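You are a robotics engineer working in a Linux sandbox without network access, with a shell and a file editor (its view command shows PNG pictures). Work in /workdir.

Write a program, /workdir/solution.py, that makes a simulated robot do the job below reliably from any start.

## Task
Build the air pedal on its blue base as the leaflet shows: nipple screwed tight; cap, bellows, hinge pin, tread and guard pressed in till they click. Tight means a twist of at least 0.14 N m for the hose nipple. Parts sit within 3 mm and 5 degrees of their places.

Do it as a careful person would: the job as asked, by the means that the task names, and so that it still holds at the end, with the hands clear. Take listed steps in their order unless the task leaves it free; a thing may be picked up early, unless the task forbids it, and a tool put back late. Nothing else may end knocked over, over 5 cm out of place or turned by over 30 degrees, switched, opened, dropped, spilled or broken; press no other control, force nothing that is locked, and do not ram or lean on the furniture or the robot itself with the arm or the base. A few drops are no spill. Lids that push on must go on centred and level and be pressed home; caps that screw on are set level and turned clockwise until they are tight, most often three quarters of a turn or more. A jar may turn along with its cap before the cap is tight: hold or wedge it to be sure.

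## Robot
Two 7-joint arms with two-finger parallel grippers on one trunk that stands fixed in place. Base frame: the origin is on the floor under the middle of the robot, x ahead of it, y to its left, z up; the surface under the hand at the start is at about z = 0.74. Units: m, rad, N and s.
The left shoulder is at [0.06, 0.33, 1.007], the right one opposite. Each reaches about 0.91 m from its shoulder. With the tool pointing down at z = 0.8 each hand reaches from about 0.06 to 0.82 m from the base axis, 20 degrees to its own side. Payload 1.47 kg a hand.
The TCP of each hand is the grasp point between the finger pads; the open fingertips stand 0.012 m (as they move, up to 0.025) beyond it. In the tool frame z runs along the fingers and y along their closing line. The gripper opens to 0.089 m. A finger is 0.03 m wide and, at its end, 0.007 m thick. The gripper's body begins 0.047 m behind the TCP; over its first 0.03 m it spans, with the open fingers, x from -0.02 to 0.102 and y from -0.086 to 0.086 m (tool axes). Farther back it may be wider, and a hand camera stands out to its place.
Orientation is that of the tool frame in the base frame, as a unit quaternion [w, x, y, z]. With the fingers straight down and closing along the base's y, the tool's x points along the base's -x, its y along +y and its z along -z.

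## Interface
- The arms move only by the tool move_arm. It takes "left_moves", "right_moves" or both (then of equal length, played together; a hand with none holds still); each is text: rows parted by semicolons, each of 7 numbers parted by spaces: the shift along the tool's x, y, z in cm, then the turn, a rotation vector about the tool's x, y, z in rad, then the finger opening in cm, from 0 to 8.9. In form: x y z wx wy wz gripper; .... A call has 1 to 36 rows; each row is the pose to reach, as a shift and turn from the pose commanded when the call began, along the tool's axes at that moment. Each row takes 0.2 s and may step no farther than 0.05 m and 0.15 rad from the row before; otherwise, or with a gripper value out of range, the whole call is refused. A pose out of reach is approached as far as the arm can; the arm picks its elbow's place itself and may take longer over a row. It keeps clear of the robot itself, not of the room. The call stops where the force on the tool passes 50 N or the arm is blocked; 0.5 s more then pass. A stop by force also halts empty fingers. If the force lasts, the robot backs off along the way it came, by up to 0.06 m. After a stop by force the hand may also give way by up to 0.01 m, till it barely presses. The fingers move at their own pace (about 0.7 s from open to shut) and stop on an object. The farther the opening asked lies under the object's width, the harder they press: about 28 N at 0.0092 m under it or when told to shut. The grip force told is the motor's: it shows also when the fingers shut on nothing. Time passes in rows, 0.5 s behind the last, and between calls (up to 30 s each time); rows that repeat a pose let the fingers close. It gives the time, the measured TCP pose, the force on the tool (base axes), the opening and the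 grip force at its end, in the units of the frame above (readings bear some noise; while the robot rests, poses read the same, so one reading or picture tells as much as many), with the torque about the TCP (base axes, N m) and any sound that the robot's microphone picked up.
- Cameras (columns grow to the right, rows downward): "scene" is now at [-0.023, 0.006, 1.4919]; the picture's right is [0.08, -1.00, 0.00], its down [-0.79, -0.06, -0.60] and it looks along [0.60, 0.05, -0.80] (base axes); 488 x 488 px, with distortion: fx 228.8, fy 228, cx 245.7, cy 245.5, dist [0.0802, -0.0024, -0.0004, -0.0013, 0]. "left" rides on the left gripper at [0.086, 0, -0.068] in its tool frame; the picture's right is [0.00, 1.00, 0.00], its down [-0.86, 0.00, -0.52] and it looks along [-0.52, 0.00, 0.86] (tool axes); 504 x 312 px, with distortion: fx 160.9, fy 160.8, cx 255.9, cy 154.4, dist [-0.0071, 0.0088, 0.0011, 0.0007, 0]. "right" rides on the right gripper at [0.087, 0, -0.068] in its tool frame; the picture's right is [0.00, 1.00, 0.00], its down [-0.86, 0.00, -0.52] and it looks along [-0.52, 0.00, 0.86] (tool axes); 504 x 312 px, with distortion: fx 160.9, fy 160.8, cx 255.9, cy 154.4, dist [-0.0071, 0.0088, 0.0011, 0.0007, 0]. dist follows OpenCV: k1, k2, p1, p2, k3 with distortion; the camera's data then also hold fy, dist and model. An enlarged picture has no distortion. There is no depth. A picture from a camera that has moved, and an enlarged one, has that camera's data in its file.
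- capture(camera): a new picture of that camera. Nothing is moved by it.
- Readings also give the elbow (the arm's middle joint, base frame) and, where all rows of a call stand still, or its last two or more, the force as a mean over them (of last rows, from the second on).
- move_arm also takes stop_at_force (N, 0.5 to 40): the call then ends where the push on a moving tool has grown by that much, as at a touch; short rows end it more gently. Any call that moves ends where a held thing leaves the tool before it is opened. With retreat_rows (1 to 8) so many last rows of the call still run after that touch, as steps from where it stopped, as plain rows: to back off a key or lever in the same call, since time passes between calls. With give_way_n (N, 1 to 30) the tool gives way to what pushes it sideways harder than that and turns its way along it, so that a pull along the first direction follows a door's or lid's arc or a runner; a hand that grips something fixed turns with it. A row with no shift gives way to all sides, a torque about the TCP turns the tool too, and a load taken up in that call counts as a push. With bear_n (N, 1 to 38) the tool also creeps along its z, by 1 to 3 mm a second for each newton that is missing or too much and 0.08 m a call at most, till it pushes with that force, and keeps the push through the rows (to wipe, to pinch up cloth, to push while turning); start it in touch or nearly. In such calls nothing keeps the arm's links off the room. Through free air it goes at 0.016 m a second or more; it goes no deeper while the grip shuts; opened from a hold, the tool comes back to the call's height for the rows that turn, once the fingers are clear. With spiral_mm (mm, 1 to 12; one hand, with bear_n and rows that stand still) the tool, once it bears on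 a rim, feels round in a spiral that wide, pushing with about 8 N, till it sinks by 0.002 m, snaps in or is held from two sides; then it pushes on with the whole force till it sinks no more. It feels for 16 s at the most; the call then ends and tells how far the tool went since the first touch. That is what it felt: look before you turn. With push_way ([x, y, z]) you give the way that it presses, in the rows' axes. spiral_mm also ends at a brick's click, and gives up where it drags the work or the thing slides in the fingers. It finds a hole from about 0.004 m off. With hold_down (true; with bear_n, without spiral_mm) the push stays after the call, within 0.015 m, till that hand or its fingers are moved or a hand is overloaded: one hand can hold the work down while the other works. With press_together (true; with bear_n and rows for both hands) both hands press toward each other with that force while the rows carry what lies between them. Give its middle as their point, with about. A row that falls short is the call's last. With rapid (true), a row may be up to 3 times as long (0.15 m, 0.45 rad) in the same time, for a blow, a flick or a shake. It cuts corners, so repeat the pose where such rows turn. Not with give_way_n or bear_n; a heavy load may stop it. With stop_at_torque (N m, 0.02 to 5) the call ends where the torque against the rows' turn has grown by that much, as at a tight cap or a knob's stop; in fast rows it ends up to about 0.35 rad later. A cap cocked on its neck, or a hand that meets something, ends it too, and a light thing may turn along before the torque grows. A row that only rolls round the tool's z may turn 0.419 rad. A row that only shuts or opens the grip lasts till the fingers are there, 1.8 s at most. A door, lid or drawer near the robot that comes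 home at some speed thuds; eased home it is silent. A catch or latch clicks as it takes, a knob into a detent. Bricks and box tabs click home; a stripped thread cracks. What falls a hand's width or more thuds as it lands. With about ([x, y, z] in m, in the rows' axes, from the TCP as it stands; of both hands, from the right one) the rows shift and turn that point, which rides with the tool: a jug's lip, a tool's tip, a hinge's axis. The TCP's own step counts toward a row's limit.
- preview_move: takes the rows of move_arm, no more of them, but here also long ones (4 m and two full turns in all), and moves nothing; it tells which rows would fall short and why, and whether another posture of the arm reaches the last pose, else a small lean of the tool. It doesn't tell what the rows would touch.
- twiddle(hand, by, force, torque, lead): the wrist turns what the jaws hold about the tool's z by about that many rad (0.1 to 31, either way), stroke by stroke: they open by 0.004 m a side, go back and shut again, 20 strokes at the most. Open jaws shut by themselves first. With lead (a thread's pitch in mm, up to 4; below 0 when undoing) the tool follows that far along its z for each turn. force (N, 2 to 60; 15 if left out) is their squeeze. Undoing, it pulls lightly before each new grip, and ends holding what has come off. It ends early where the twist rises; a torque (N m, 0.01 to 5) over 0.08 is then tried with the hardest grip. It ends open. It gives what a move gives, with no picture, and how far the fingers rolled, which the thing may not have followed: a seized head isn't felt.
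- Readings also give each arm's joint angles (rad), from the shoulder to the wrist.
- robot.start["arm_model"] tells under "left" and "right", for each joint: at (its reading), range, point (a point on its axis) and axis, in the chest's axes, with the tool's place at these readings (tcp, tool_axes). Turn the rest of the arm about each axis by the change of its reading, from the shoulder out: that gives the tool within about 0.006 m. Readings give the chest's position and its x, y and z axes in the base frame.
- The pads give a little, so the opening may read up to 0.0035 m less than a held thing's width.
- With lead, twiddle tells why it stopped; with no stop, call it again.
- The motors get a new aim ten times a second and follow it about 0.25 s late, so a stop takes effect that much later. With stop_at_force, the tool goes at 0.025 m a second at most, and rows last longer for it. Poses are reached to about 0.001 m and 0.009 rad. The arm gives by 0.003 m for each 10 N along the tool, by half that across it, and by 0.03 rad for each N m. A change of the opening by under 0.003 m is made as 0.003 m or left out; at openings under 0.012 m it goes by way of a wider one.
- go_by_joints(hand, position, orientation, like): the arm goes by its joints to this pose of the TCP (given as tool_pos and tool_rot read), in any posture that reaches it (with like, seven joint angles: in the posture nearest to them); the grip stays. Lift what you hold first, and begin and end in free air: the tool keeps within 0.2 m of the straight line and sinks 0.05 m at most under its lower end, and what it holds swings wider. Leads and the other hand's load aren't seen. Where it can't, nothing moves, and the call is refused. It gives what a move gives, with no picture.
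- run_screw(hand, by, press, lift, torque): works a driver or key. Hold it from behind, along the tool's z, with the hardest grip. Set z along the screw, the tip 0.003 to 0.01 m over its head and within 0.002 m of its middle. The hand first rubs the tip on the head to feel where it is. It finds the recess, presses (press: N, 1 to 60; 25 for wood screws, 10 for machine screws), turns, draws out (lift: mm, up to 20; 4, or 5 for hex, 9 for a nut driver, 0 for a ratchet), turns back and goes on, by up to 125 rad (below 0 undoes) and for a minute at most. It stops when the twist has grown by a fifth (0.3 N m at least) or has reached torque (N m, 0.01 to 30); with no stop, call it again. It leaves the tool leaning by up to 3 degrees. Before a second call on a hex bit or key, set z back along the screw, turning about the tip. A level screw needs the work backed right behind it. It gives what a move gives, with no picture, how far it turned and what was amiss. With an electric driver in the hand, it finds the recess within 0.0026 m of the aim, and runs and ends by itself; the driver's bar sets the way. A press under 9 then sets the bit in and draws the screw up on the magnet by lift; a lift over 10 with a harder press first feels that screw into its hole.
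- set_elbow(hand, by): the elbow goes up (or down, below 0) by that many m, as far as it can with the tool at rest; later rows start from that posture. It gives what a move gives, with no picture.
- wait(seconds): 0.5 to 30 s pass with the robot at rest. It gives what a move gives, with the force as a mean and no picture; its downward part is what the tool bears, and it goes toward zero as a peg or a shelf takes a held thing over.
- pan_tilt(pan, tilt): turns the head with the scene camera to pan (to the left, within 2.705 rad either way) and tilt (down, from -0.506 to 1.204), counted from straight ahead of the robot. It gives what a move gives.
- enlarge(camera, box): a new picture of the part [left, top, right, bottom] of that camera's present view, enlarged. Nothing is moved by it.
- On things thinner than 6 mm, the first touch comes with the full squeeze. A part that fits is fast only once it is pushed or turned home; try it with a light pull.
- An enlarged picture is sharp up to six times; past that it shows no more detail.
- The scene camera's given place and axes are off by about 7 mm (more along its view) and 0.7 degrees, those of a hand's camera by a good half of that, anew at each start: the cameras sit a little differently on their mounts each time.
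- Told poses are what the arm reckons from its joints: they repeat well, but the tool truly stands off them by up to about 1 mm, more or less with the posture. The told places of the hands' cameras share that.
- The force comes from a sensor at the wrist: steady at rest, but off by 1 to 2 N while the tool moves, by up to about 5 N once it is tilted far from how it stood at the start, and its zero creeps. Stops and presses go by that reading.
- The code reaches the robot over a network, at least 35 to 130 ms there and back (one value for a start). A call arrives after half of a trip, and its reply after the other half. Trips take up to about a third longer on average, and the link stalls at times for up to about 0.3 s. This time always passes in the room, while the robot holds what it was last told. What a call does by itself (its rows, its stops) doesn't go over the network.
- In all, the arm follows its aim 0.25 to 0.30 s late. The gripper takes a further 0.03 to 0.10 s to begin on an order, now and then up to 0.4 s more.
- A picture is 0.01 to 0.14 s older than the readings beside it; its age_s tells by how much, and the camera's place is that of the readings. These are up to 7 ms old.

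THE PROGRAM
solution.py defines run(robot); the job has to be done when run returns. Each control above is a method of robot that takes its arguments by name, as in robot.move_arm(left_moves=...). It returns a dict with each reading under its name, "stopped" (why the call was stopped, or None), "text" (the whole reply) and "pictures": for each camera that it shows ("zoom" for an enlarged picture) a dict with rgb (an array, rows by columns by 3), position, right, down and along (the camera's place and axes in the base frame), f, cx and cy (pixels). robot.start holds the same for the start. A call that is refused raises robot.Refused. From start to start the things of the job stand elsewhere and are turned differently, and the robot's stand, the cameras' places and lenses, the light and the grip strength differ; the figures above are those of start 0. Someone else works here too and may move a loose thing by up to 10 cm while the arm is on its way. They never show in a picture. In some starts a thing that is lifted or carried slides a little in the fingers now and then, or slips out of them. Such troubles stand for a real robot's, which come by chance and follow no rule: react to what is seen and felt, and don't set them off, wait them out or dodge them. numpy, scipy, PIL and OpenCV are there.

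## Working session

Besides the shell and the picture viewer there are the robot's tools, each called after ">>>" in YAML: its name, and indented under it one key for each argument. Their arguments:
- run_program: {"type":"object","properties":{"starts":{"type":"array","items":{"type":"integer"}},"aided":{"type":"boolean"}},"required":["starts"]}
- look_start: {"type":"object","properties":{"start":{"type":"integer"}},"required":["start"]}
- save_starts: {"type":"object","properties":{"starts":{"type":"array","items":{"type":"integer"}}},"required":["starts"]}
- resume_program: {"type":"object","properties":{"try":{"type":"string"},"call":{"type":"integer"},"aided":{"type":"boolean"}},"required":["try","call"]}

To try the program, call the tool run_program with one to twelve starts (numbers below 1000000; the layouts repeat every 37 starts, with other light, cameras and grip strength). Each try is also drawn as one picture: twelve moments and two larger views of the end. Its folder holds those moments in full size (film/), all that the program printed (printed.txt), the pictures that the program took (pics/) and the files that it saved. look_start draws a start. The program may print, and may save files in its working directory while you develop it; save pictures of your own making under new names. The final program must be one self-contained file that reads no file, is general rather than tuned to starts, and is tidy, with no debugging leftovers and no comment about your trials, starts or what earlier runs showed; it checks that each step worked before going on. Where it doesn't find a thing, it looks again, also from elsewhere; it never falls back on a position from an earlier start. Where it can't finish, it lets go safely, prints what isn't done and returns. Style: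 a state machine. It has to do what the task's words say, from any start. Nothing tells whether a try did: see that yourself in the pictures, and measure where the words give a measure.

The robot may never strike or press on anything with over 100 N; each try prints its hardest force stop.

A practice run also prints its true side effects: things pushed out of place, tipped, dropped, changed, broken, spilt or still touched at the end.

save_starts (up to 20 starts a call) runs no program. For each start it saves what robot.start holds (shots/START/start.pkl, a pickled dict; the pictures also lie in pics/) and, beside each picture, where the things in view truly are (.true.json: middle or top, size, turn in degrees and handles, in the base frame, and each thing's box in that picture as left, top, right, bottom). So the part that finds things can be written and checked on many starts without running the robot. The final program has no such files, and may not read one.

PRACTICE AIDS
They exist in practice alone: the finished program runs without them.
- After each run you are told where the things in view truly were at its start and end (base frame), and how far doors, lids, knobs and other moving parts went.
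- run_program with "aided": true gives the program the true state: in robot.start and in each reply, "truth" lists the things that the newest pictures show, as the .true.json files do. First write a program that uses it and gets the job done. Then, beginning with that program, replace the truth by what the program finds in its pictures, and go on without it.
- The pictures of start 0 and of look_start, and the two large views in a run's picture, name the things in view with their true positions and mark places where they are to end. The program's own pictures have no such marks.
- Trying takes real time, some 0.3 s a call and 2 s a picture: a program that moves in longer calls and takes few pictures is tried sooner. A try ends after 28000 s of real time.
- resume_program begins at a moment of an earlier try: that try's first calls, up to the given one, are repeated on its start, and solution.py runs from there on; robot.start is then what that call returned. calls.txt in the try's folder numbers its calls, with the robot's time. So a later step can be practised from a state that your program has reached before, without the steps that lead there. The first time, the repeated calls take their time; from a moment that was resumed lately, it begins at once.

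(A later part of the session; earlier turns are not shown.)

```bash
cd /workdir; wc -l src/*.py dev/z_debug.py; cat src/a_geom.py src/b_shapes.py
```

```text
  352 src/a_geom.py
  107 src/b_shapes.py
  186 src/c_arm.py
  447 src/d_plan.py
   31 src/e_camera.py
  192 src/f_sight.py
  198 src/g_survey.py
  440 src/h_job.py
   99 dev/z_debug.py
 2052 total
import collections
import contextlib
import enum
import functools
import itertools

import cv2
import numpy as np
from scipy.spatial import ConvexHull
from scipy.spatial.transform import Rotation

MM = 0.001
UP = np.array([0.0, 0.0, 1.0])
rad = np.radians


# ----------------------------------------------------------------------------
# Rigid motions (4 x 4 matrices) and convex solids
# ----------------------------------------------------------------------------

def rot(w):
    return Rotation.from_rotvec(w).as_matrix()


def rotvec(R):
    return Rotation.from_matrix(R).as_rotvec()


def rot_x(a):
    c, s = np.cos(a), np.sin(a)
    return np.array([[1, 0, 0], [0, c, -s], [0, s, c]])


def rot_y(a):
    c, s = np.cos(a), np.sin(a)
    return np.array([[c, 0, s], [0, 1, 0], [-s, 0, c]])


def rot_z(a):
    c, s = np.cos(a), np.sin(a)
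    return np.array([[c, -s, 0], [s, c, 0], [0, 0, 1]])


def frame(p=(0, 0, 0), R=None):
    T = np.eye(4)
    T[:3, 3] = p
    if R is not None:
        T[:3, :3] = R
    return T


def inv(T):
    return frame(-T[:3, :3].T @ T[:3, 3], T[:3, :3].T)


def carry(T, points):
    return np.asarray(points, float) @ T[:3, :3].T + T[:3, 3]


def shifted(T, d):
    T = T.copy()
    T[..., :3, 3] += d
    return T


def turned(T, w, centre):
    """T turned by the rotation vector w about a point, both in the outer frame."""
    R = rot(w)
    return frame(centre + R @ (T[:3, 3] - centre), R @ T[:3, :3])


def unit(v):
    v = np.asarray(v, float)
    return v / (np.linalg.norm(v, axis=-1, keepdims=True) + 1e-12)


def heading(v):
    return np.arctan2(v[1], v[0])


def wrap(a):
    return (a + np.pi) % (2 * np.pi) - np.pi


def angle(u, v):
    return np.arccos(np.clip(unit(u) @ unit(v), -1, 1))


def swing(u, v):
    """The shortest rotation vector that takes direction u to direction v."""
    return unit(np.cross(u, v)) * angle(u, v)


class Solid:
    """A convex body given by its corners in mm. drawn: 2 all edges show, 1 its outline, 0 none."""

    def __init__(self, corners, drawn=2):
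        self.corners = np.asarray(corners, float) * MM
        self.drawn = drawn
        hull = ConvexHull(self.corners)
        eq = hull.equations
        self.planes = eq[np.unique(np.round(eq * [1, 1, 1, 100], 4) + 0.0, axis=0, return_index=True)[1]]
        i, k = np.nonzero(hull.neighbors > np.arange(len(eq))[:, None])
        j = hull.neighbors[i, k]
        bend = np.sum(eq[i, :3] * eq[j, :3], axis=1)
        i, j, k, bend = (a[bend < 0.9999] for a in (i, j, k, bend))
        self.edges = np.stack([hull.simplices[i, (k + 1) % 3], hull.simplices[i, (k + 2) % 3]], 1)
        self.sides = np.stack([eq[i, :3], eq[j, :3]], 1)
        self.sharp = bend < 0.85
        self.middle = (self.corners.min(0) + self.corners.max(0)) / 2
        self.half = self.corners.max(0) - self.middle
        self.radius = np.linalg.norm(self.corners - self.middle, axis=1).max()

    def gap(self, points, within):
        """How far points (3 x n) lie outside: never overstated, and closely reckoned if under within."""
        gap = np.linalg.norm(np.maximum(np.abs(points - self.middle[:, None]) - self.half[:, None], 0), axis=0)
        near = np.nonzero(gap < within)[0]
        faces = (np.ascontiguousarray(self.planes[:, :3]) @ points[:, near] + self.planes[:, 3:]).max(0)
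        gap[near] = np.where(faces > 0, np.maximum(gap[near], faces), faces)
        return gap

    def hides(self, points, eye, skin=0.00015):
        a = points @ self.planes[:, :3].T + self.planes[:, 3] + skin
        b = self.planes[:, :3] @ eye + self.planes[:, 3] + skin
        t = a / np.where(np.abs(a - b) < 1e-12, 1e-12, a - b)
        enter = np.where(a > 0, np.where(b > 0, 9.0, t), 0.0).max(1)
        leave = np.where((a <= 0) & (b > 0), t, 1.0).min(1)
        return enter < leave


class Mark:
    """A closed line (mm) on a face with the given normal, such as the rim of a hole."""

    def __init__(self, corners, normal):
        self.corners = np.asarray(corners, float) * MM
        n = len(self.corners)
        self.edges = np.stack([np.arange(n), (np.arange(n) + 1) % n], 1)
        self.normal = np.asarray(normal, float)


def ring(r, level, at=(0, 0), axis=2, n=32):
    t = (np.arange(n) + 0.5) * 2 * np.pi / n
    return np.insert(np.stack([at[0] + r * np.cos(t), at[1] + r * np.sin(t)], 1), axis, level, axis=1)


def lathe(profile, at=(0, 0), axis=2, n=32, drawn=2):
    return Solid(np.vstack([ring(r, level, at, axis, n) for r, level in profile]), drawn)


def prism(outline, low, high, axis=2, drawn=2):
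    outline = np.asarray(outline, float)
    return Solid(np.vstack([np.insert(outline, axis, level, axis=1) for level in (low, high)]), drawn)


def block(x, y, z, drawn=2):
    return Solid(list(itertools.product(x, y, z)), drawn)


def arc(at, r, start, end, n=6):
    t = rad(np.linspace(start, end, n))
    return np.stack([at[0] + r * np.cos(t), at[1] + r * np.sin(t)], 1)


class Shape:
    """A rigid thing: convex solids, and marks on their faces."""

    def __init__(self, solids, marks=()):
        self.solids, self.marks = list(solids), list(marks)
        self.corners = np.vstack([s.corners for s in self.solids + self.marks])
        self.middle = (self.corners.min(0) + self.corners.max(0)) / 2
        self.radius = np.linalg.norm(self.corners - self.middle, axis=1).max()

    def rim(self):
        """Points along the edges, some 5 mm apart."""
        ends = np.vstack([solid.corners[solid.edges] for solid in self.solids])
        points = np.vstack([np.linspace(a, b, int(np.linalg.norm(b - a) / 0.005) + 2) for a, b in ends])
        return points[np.unique(np.round(points / 0.004), axis=0, return_index=True)[1]]

    def gap(self, points, within=np.inf):
        points = np.ascontiguousarray(np.transpose(points))
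        return np.min([s.gap(points, within) for s in self.solids], axis=0)

    def hides(self, points, eye):
        hidden = np.zeros(len(points), bool)
        ray = unit(points - eye)
        for s in self.solids:
            near = ~hidden & (np.linalg.norm(np.cross(ray, s.middle - eye), axis=1) < s.radius)
            if near.any():
                hidden[near] = s.hides(points[near], eye)
        return hidden

    def seen_edges(self, eye):
        """Corner pairs of the edges that face the eye, and for outline edges their outward side."""
        pairs, outward, first = [], [], 0
        for s in self.solids:
            if s.drawn:
                ray = unit(eye - s.corners[s.edges[:, 0]])
                facing = np.einsum('eij,ej->ei', s.sides, ray)
                outline = (facing[:, 0] > 0) != (facing[:, 1] > 0)
                keep = outline | ((facing > 0.05).all(1) & s.sharp & (s.drawn == 2))
                pairs.append(s.edges[keep] + first)
                outward.append((s.sides.sum(1) * outline[:, None])[keep])
            first += len(s.corners)
        for m in self.marks:
            if unit(eye - m.corners.mean(0)) @ m.normal > 0.2:
                pairs.append(m.edges + first)
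                outward.append(np.zeros((len(m.edges), 3)))
            first += len(m.corners)
        return np.vstack(pairs), np.vstack(outward)


# ----------------------------------------------------------------------------
# Pictures
# ----------------------------------------------------------------------------

class View:
    """A picture with its camera. mount: the camera's error in its own axes (shift, turn)."""

    def __init__(self, data, mount=None):
        self.rgb = np.asarray(data['rgb'])
        self.height, self.width = self.rgb.shape[:2]
        axes = np.array([data['right'], data['down'], data['along']], float).T
        u, _, vt = np.linalg.svd(axes)
        self.told = frame(data['position'], u @ vt)
        self.f = float(data['f'])
        self.centre = np.array([data['cx'], data['cy']], float)
        self.hand = None
        self.remount(np.zeros(6) if mount is None else mount)
        self.smooth = cv2.GaussianBlur(self.rgb.astype(np.float32), (0, 0), 0.8)

    def remount(self, mount):
        self.pose = self.told @ frame(mount[:3], rot(mount[3:6]))
        self.eye = self.pose[:3, 3]

    def depth(self, points):
        return (np.asarray(points) - self.eye) @ self.pose[:3, 2]

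    def project(self, points):
        q = (np.asarray(points) - self.eye) @ self.pose[:3, :3]
        return q[..., :2] / np.maximum(q[..., 2:], 1e-3) * self.f + self.centre - 0.5

    def rays(self, pixels):
        xy = (np.asarray(pixels, float) + 0.5 - self.centre) / self.f
        return np.concatenate([xy, np.ones_like(xy[..., :1])], -1) @ self.pose[:3, :3].T

    def on_level(self, pixels, z):
        d = self.rays(pixels)
        return self.eye + d * ((z - self.eye[2]) / np.minimum(d[..., 2:], -1e-3))

    def inside(self, pixels, margin=0):
        size = np.array([self.width, self.height])
        return ((pixels >= margin) & (pixels <= size - 1 - margin)).all(-1)

    def sample(self, image, pixels):
        p = np.asarray(pixels, np.float32)
        flat = p.reshape(len(p), -1, 2)
        out = cv2.remap(image, flat[..., 0], flat[..., 1], cv2.INTER_LINEAR, borderMode=cv2.BORDER_REPLICATE)
        return out.reshape(p.shape[:-1] + image.shape[2:])


class Outline:
    """Points along the edges of a shape that a view should show."""

    def __init__(self, view, shape, pose, covers=(), spacing=5.0):
        eye = carry(inv(pose), view.eye)
        pairs, outward = shape.seen_edges(eye)
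        ends = view.project(carry(pose, shape.corners))[pairs]
        length = np.minimum(np.linalg.norm(ends[:, 1] - ends[:, 0], axis=1), 2000)
        total = np.cumsum(length)
        marks = np.arange(spacing / 2, total[-1], spacing)
        k = np.searchsorted(total, marks)
        self.pairs, self.share = pairs[k], (1 - (total[k] - marks) / length[k])[:, None]
        self.outward = outward[k]
        along = unit(ends[k, 1] - ends[k, 0])
        self.normals = along[:, ::-1] * [1, -1]
        self.points = self.on(shape.corners)
        world = carry(pose, self.points)
        self.pixels = view.project(world)
        self.keep(view.inside(self.pixels, 4) & (view.depth(world) > 0.02))
        self.keep(~shape.hides(self.points, eye))
        for other, T in covers:
            back = inv(T)
            self.keep(~other.hides(carry(back @ pose, self.points), carry(back, view.eye)))
        beyond = view.project(carry(pose, self.points + 0.0002 * self.outward)) - self.pixels
        self.normals[np.sum(beyond * self.normals, 1) < 0] *= -1

    def on(self, corners):
        return corners[self.pairs[:, 0]] * (1 - self.share) + corners[self.pairs[:, 1]] * self.share

    def keep(self, which):
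        for name in ('pairs', 'share', 'outward', 'normals', 'points', 'pixels'):
            setattr(self, name, getattr(self, name)[which])

    def slopes(self, view, reach):
        """The steps in colour along each point's normal, out to reach (pixels) and one more, and where they peak."""
        steps = np.arange(-reach - 2, reach + 3)
        along = self.normals[:, ::-1] * [1, -1]
        grid = (self.pixels[:, None, None] + steps[None, :, None, None] * self.normals[:, None, None]
                + np.array([-1.5, 0, 1.5])[None, None, :, None] * along[:, None, None])
        colour = view.sample(view.smooth, grid).mean(2) if len(grid) else np.zeros((0, len(steps), 3))
        slope = np.linalg.norm(colour[:, 2:] - colour[:, :-2], axis=2) / 2
        mid = slope[:, 1:-1]
        return slope, (mid >= slope[:, :-2]) & (mid >= slope[:, 2:])

    def search(self, view, reach):
        """Finds the nearest strong colour step across each point: sets found (pixels) and weight."""
        whole = int(np.ceil(reach))
        slope, peak = self.slopes(view, whole)
        steps = np.arange(-whole, whole + 1)
        score = peak * np.sqrt(np.minimum(slope[:, 1:-1], 25)) * np.exp(-0.5 * (steps / (0.7 * reach)) ** 2)
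        k, rows = score.argmax(1), np.arange(len(score))
        a, b, c = slope[rows, k], slope[rows, k + 1], slope[rows, k + 2]
        offset = steps[k] + np.clip(0.5 * (a - c) / np.minimum(a - 2 * b + c, -1e-6), -0.5, 0.5)
        self.found = self.pixels + offset[:, None] * self.normals
        self.weight = strength(b) * peak[rows, k]


def strength(slope):
    return np.clip((slope - 2.5) / 8, 0, 1)


def derivative(function, x):
    value = function(x)
    return value, np.stack([(function(x + 1e-5 * e) - value) / 1e-5 for e in np.eye(len(x))], 1)


def anneal(edges, J, spread):
    """The x that puts most points on edges. Each row of edges runs along a point's normal; J @ x moves the points."""
    reach, random = edges.shape[1] // 2, np.random.default_rng(0)
    rows, steps = np.arange(len(J)), np.arange(-reach, reach + 1)
    best, stray = np.zeros((1, J.shape[1])), reach / 2
    for blur in np.geomspace(max(1.0, reach / 7), 1.0, 4):
        stiffness = J.T @ J * (3 / len(J) / stray ** 2) + np.diag(np.power(spread, -2.0))
        scatter = random.standard_normal((1800, J.shape[1])) @ np.linalg.inv(np.linalg.cholesky(stiffness))
        tries = np.vstack([best, best[np.arange(1800) % len(best)] + scatter])
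        near = np.max([np.roll(edges, k, 1) * np.exp(-0.5 * (k / blur) ** 2) for k in steps[np.abs(steps) < 2.5 * blur]], 0)
        near[:, [0, -1]] = 0
        score = near[rows, np.clip(np.rint(tries @ J.T).astype(int) + reach, 0, 2 * reach)].mean(1)
        best, stray = tries[np.argsort(0.008 * np.sum((tries / spread) ** 2, 1) - score)[:25]], blur
    return best[0]


def solve(residuals, x, weight, scale, spread):
    """A robust Gauss-Newton step from x, with a Gaussian prior about zero."""
    r, J = derivative(residuals, x)
    step, stiff = np.zeros(len(x)), 1 / np.asarray(spread, float) ** 2
    for _ in range(3):
        w = weight / (1 + ((r + J @ step) / scale) ** 2) ** 2 / max(1.0, scale) ** 2
        H = J.T @ (J * w[:, None]) + np.diag(stiff)
        step = -np.linalg.solve(H, J.T @ (w * r) + stiff * x)
    return x + step


# ----------------------------------------------------------------------------
# What the things look like (mm, each in its own frame)
# ----------------------------------------------------------------------------

SIDES = (1, -1)
BOSS, STUD, POST, SLOT, HINGE = (79, 0), (-29, 0), (14, 13), (26, 48), (-74, 32)
PEG_HOLES = (29.3, 85.3)


def mirrored(half):
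    return np.vstack([half, np.asarray(half) * [1, -1]])


def oblong(x, y, z):
    return [(x[0], y[0], z), (x[1], y[0], z), (x[1], y[1], z), (x[0], y[1], z)]


def base_shape():
    """Origin under the middle of the plate, x toward the boss."""
    def plate(inset, z):
        half = np.vstack([arc((-87, 48), 12 - inset, 90, 180), arc((49, 48), 12 - inset, 50, 90, 4),
                          arc((79.5, 0), 19.5 - inset, 4, 48)])
        return np.insert(mirrored(half), 2, z, axis=1)

    solids = [Solid(np.vstack([plate(0, 2), plate(0, 10), plate(1, 11)]), 1),
              lathe([(6, 11), (6, 18.5), (4.5, 20)], STUD, drawn=1), lathe([(11.9, 11), (11.9, 23)], BOSS),
              lathe([(8, -38), (8, -36)], HINGE, axis=1)]
    marks = [Mark(ring(4.55, 23, BOSS), UP), Mark(ring(5.3, -38, HINGE, axis=1), (0, -1, 0))]
    for s in SIDES:
        solids += [lathe([(5, 11), (5, 25), (3, 27)], (POST[0], s * POST[1]), drawn=1),
                   block((-4, 56), (s * 41.5, s * 54.5), (11, 25)),
                   prism([(-87, 11), (-61, 11), (-63, 38), (-69, 42), (-79, 42), (-85, 38)], s * 30, s * 36, axis=1),
                   prism([(s * 30, 42), (s * 36, 42), (s * 36, 47)], -79, -69, axis=0)]
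        solids += [prism([(-74, 11), (-74, 13.5), (x, 27.3), (x, 11)], s * 21, s * 29.8, axis=1) for x in (-88, -60)]
        marks.append(Mark(oblong((-1.5, 53.5), (s * 44, s * 52), 25), UP))
    return Shape(solids, marks)


def treadle_shape():
    """Origin in the middle of the hinge axis, x toward the toe."""
    solids = [block((0, 114.4), (-28.9, 28.9), (8.5, 11.7), drawn=1),
              block((111.9, 114.4), (-28.4, 28.4), (-13, 8.5), drawn=1)]
    marks = [Mark(ring(4.2, 11.7, (x, 0)), UP) for x in PEG_HOLES]
    for s in SIDES:
        solids += [lathe([(13.1, s * 25.3), (13.1, s * 28.7)], axis=1),
                   block((12, 112), (s * 25.5, s * 28.7), (1, 8.5), drawn=1)]
        marks.append(Mark(ring(5, s * 28.7, axis=1), (0, s, 0)))
    return Shape(solids, marks)


def guard_shape():
    """Origin between the feet, z toward the roof, y from leg to leg."""
    solids = [block((-25, 25), (-40, 40), (92, 95))]
    for s in SIDES:
        solids += [block((-25, 25), (s * 46.5, s * 49.5), (0, 85.5)),
                   prism([(s * 49.5, 85.5), (s * 40, 95), (s * 38.7, 92), (s * 46.5, 84.2)], -25, 25, axis=0)]
    return Shape(solids)


# The round parts have z along their axis, and up once they are fitted.
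SHAPES = {
    'base': base_shape(),
    'nipple': Shape([lathe([(3, -9), (4, -8), (4, 0)], drawn=1),
                     lathe([(11, 0), (12.2, 1.3), (12.2, 10.7), (11, 12)], drawn=1),
                     lathe([(3.8, 12), (3.8, 22.5), (2.7, 26)], drawn=1)]),
    'cap': Shape([lathe([(7.4, 0), (7.4, 17), (4.5, 18.8)], drawn=1)], [Mark(ring(5.2, 0), -UP)]),
    'bellows': Shape([lathe([(19, 0), (22, 4), (22, 22), (17, 29)], drawn=1)], [Mark(ring(17, 29), UP)]),
    'spring': Shape([lathe([(8.3, 0), (8.3, 29.5)], drawn=1)], [Mark(ring(5.7, 0), -UP), Mark(ring(5.7, 29.5), UP)]),
    'treadle': treadle_shape(),
    'pin': Shape([lathe([(8.7, 0), (8.7, 15.3)], n=8), lathe([(2.2, -78.4), (3.6, -75.6), (3.6, 0)], drawn=1)]),
    'tread': Shape([block((-44, 44), (-24, 24), (2.8, 9.8), drawn=1)]),
    'guard': guard_shape(),
    'board': Shape([block((-75, 75), (-55, 55), (0, 9)), lathe([(4, 9), (4, 21)], (-47, 32)),
                    lathe([(4, 9), (4, 21)], (-2, 32)), lathe([(9, 9), (9, 21)], (48, 30))]),
    'rest': Shape([block((-50, 50), (-34, 34), (0, 8))]
                  + [block((-39, 39), (s * 9, s * 17), (8, 16)) for s in SIDES]),
    'leaflet': Shape([prism([(0, 0), (3, 0), (137, 265), (134, 265)], -210, 210, axis=1, drawn=1),
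                      prism([(6, 0), (193, 0), (130, 250)], -208, 208, axis=1, drawn=0)]),
}

WIDEST = 0.089


def tip_length(opening):
    """How far the fingertips stand beyond the TCP; they swing on links 55 mm long."""
    return np.sqrt(0.055 ** 2 - (opening / 2 - 0.009) ** 2) - 0.030


def hand_balls(opening):
    """Balls (x, y, z, radius, in the tool frame) that cover the hand."""
    half, tip = opening / 2 / MM, tip_length(opening) / MM
    share = opening / WIDEST
    knuckle, elbow = np.array([half + 10, tip - 45]), np.array([45 + 34 * share, -38 - 28 * share])
    finger = list(itertools.product((-14.5, -7, 0, 7, 14.5), (half + 1, half + 5),
                                    tip - np.array([1, 6, 12, 19, 26, 32, 38]), [1]))
    finger += itertools.product((-5, 5), [half + 9.5], tip - np.array([10, 18, 26, 34]), [3])
    finger += itertools.product((-9, 0, 9), [half + 10], tip - np.array([43, 50]), [7])
    finger += [(0, *(knuckle + t * (elbow - knuckle)), 11) for t in (0.33, 0.67, 1)]
    balls = finger + [(x, -y, z, r) for x, y, z, r in finger]
    for z in (-56, -70, -88, -110, -135):
        depth = np.interp(z, (-155, -47), (30, 13))
        balls += itertools.product((-depth, depth), (-44, -29, -15, 0, 15, 29, 44), [z], [12])
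    balls += itertools.product((83, 103), (-7, 7), (-70, -91), [12])
    balls += [(70, 0, -97, 13), (52, 0, -109, 13), (0, 0, -165, 48), (0, 0, -205, 50), (0, 0, -247, 55)]
    return np.array(balls, float) * MM
```

```bash
cd /workdir; cat src/c_arm.py
```

```text
# ----------------------------------------------------------------------------
# The arms
# ----------------------------------------------------------------------------

class Setback(Exception):
    """A step did not work; it may be tried again."""


class Chain:
    """The kinematics of one arm, for many postures at once."""

    EASY = np.array([0.0, 0.3, 0.0, 1.7, 0.0, 1.2, 0.0])

    def __init__(self, model, chest):
        self.rest = np.array(model['at'])
        self.low, self.high = np.array(model['range']).T
        self.points = carry(chest, model['point'])
        self.axes = unit(np.array(model['axis']) @ chest[:3, :3].T)
        u, _, vt = np.linalg.svd(np.array(model['tool_axes']).T)
        self.tool = chest @ frame(model['tcp'], u @ vt)

    def forward(self, q):
        """Tool poses, and a point on each joint's axis and that axis."""
        T = np.tile(np.eye(4), (len(q), 1, 1))
        points, axes = [], []
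        for point, axis, turn in zip(self.points, self.axes, (q - self.rest).T):
            points.append(T[:, :3, :3] @ point + T[:, :3, 3])
            axes.append(T[:, :3, :3] @ axis)
            step = np.tile(np.eye(4), (len(q), 1, 1))
            step[:, :3, :3] = rot(turn[:, None] * axis)
            step[:, :3, 3] = point - step[:, :3, :3] @ point
            T = T @ step
        return T @ self.tool, np.stack(points, 1), np.stack(axes, 1)

    def inverse(self, poses, seed=None):
        """Postures for the poses, and how strained each is (infinite where there is none)."""
        if seed is None:
            out = poses[:, :3, 3] - 0.2 * poses[:, :3, 2] - self.points[0]
            easy = np.tile(self.EASY, (len(poses), 1))
            easy[:, 0] = -np.arctan2(out[:, 1], out[:, 0])
            q = easy.copy()
            T = self.forward(q)[0]
            q[:, 6] = -rotvec(T[:, :3, :3].transpose(0, 2, 1) @ poses[:, :3, :3])[:, 2]
        else:
            easy = np.broadcast_to(seed, (len(poses), 7))
            q = easy.copy()
        for k in range(26):
            T, points, axes = self.forward(q)
            miss = np.hstack([poses[:, :3, 3] - T[:, :3, 3],
                              0.3 * rotvec(poses[:, :3, :3] @ T[:, :3, :3].transpose(0, 2, 1))])
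            J = np.concatenate([np.cross(axes, T[:, None, :3, 3] - points), 0.3 * axes], 2)
            pull = (easy - q) * [0.2, 0, 0.4, 0, 0.1, 0, 0] * (k < 16)
            want = miss - np.einsum('nji,nj->ni', J, pull)
            damping = (3e-3 if k < 8 else 1e-4) * np.eye(6)
            step = pull + (J @ np.linalg.solve(J.transpose(0, 2, 1) @ J + damping, want[..., None]))[..., 0]
            q += step / np.maximum(1, np.abs(step).max(1, keepdims=True) / 0.5)
        if seed is None:
            q = wrap(q)
        room = np.minimum(q - self.low, self.high - q).min(1)
        strain = (0.1 * np.sum((q[:, [2, 4]] / 1.5) ** 2, 1) + np.maximum(0, 0.6 - room)
                  + 2 * np.maximum(0, 1.0 - q[:, 3]) + np.maximum(0, q[:, 3] - 2.6))
        usable = (np.linalg.norm(miss, axis=1) < 3e-4) & (room > 0.1) & (q[:, 3] > 0.62)
        return q, np.where(usable, strain, np.inf)

    def link_balls(self, q):
        """Balls that cover the forearm."""
        points = self.forward(q)[1]
        share = np.linspace(0, 1, 5)[None, :, None]
        centres = points[:, None, 5] * (1 - share) + points[:, None, 3] * share
        return np.concatenate([centres, np.full(centres.shape[:2] + (1,), 0.07)], 2)


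def between(a, b, share):
    w = rotvec(a[:3, :3].T @ b[:3, :3])
    return frame(a[:3, 3] + share * (b[:3, 3] - a[:3, 3]), a[:3, :3] @ rot(share * w))


def apart(a, b):
    """The distance and the angle between two poses."""
    return np.linalg.norm(a[:3, 3] - b[:3, 3]), np.linalg.norm(rotvec(a[:3, :3].T @ b[:3, :3]))


class Arm:
    """One arm. aim is the pose that it was last told, pose the one that it reads."""

    def __init__(self, robot, side):
        self.robot, self.side = robot, side
        start = robot.start
        chest = frame(start['chest position'], np.array(start['chest axes']).T)
        self.chain = Chain(start['arm_model'][side], chest)
        self.note(start)
        self.aim, self.asked = self.pose, WIDEST
        self.load, self.hold = None, None
        self.clicks = 0

    def note(self, reply):
        w, x, y, z = reply[self.side + '_tool_rot']
        self.pose = frame(reply[self.side + '_tool_pos'], Rotation.from_quat([x, y, z, w]).as_matrix())
        self.joints = np.array(reply[self.side + '_joint angles'])
        self.opening = reply[self.side + '_opening']
        self.force = np.array(reply[self.side + '_contact_force'])
        self.torque = np.array(reply[self.side + '_ft_torque'])
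        self.stopped, self.text = reply['stopped'], reply['text']

    def order(self, control, **arguments):
        try:
            self.note(control(**arguments))
        except self.robot.Refused as refusal:
            raise Setback('the %s arm refused: %s' % (self.side, refusal))
        self.clicks += 'snap' in self.text or 'click' in self.text
        if self.load:
            self.load.pose = self.pose @ inv(self.hold)

    def play(self, poses, openings=None, **options):
        """Plays the poses as rows. Returns False if it was stopped on the way."""
        openings = np.broadcast_to(self.asked if openings is None else openings, len(poses))
        for first in range(0, len(poses), 36):
            rows = []
            for pose, opening in zip(poses[first:first + 36], openings[first:]):
                step = inv(self.aim) @ pose
                rows.append(' '.join('%.4f' % v for v in (*step[:3, 3] * 100, *rotvec(step[:3, :3]), opening * 100)))
            self.order(self.robot.move_arm, **{self.side + '_moves': ';'.join(rows)}, **options)
            self.asked = opening
            distance, turn = apart(pose, self.pose)
            adrift = distance > 0.012 + 0.001 * np.linalg.norm(self.force) or turn > 0.15
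            self.aim = self.pose if self.stopped or adrift else pose
            if self.stopped:
                return False
        return True

    def rows_to(self, goal, pace=0.04, start=None):
        start = self.aim if start is None else start
        distance, turn = apart(start, goal)
        n = max(1, int(np.ceil(max(distance / pace, turn / 0.14))))
        return [between(start, goal, k / n) for k in range(1, n + 1)]

    def line(self, goal, opening=None, pace=0.04, dwell=0, **options):
        return self.play(self.rows_to(goal, pace) + [goal] * dwell, opening, **options)

    def steer(self, goal, **options):
        """A line that allows for how far the arm stands off its aim."""
        return self.line(goal @ inv(self.pose) @ self.aim, **options)

    def grip(self, opening):
        self.play([self.aim], opening)

    def holding(self):
        return self.opening > self.asked + 0.0007

    def push(self, way, depth, limit, step=0.002, backstop=None):
        """Feels forward, giving way to the sides, till a click, the depth or the force limit. Returns the force.

        The backstop is another arm that leans back against the push so as to stay where it is."""
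        zero, start, clicks = self.force, self.pose[:3, 3], self.clicks
        post = backstop.pose[:3, 3] if backstop else None
        force, aside = 0.0, np.zeros(3)
        for _ in range(70):
            left = depth - (self.pose[:3, 3] - start) @ way
            if left < 0.0003 or force >= limit or self.clicks > clicks:
                break
            if not self.play([shifted(self.aim, way * min(step, left + 0.001) + 0.00015 * aside)]):
                break
            force = (zero - self.force) @ way
            aside = self.force - zero + force * way
            if backstop and force > 5:
                heard = backstop.clicks
                backstop.play([shifted(backstop.aim, np.clip(post - backstop.pose[:3, 3], -0.003, 0.003) * 0.7)])
                self.clicks += backstop.clicks - heard
        return force

    def ease(self):
        """Takes the force off the tool without moving it away."""
        self.line(frame(self.pose[:3, 3], self.aim[:3, :3]), pace=0.01)

    def twist(self, centre):
        """The torque that the tool feels about an upright line through a point."""
        return self.torque[2] + np.cross(self.pose[:3, 3] - centre, self.force)[2]

    def swing_to(self, goal, posture):
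        x, y, z, w = Rotation.from_matrix(goal[:3, :3]).as_quat()
        self.order(self.robot.go_by_joints, hand=self.side, position=goal[:3, 3].tolist(),
                   orientation=[w, x, y, z], like=posture.tolist())
        self.aim = self.pose if self.stopped else goal
        return not self.stopped
```

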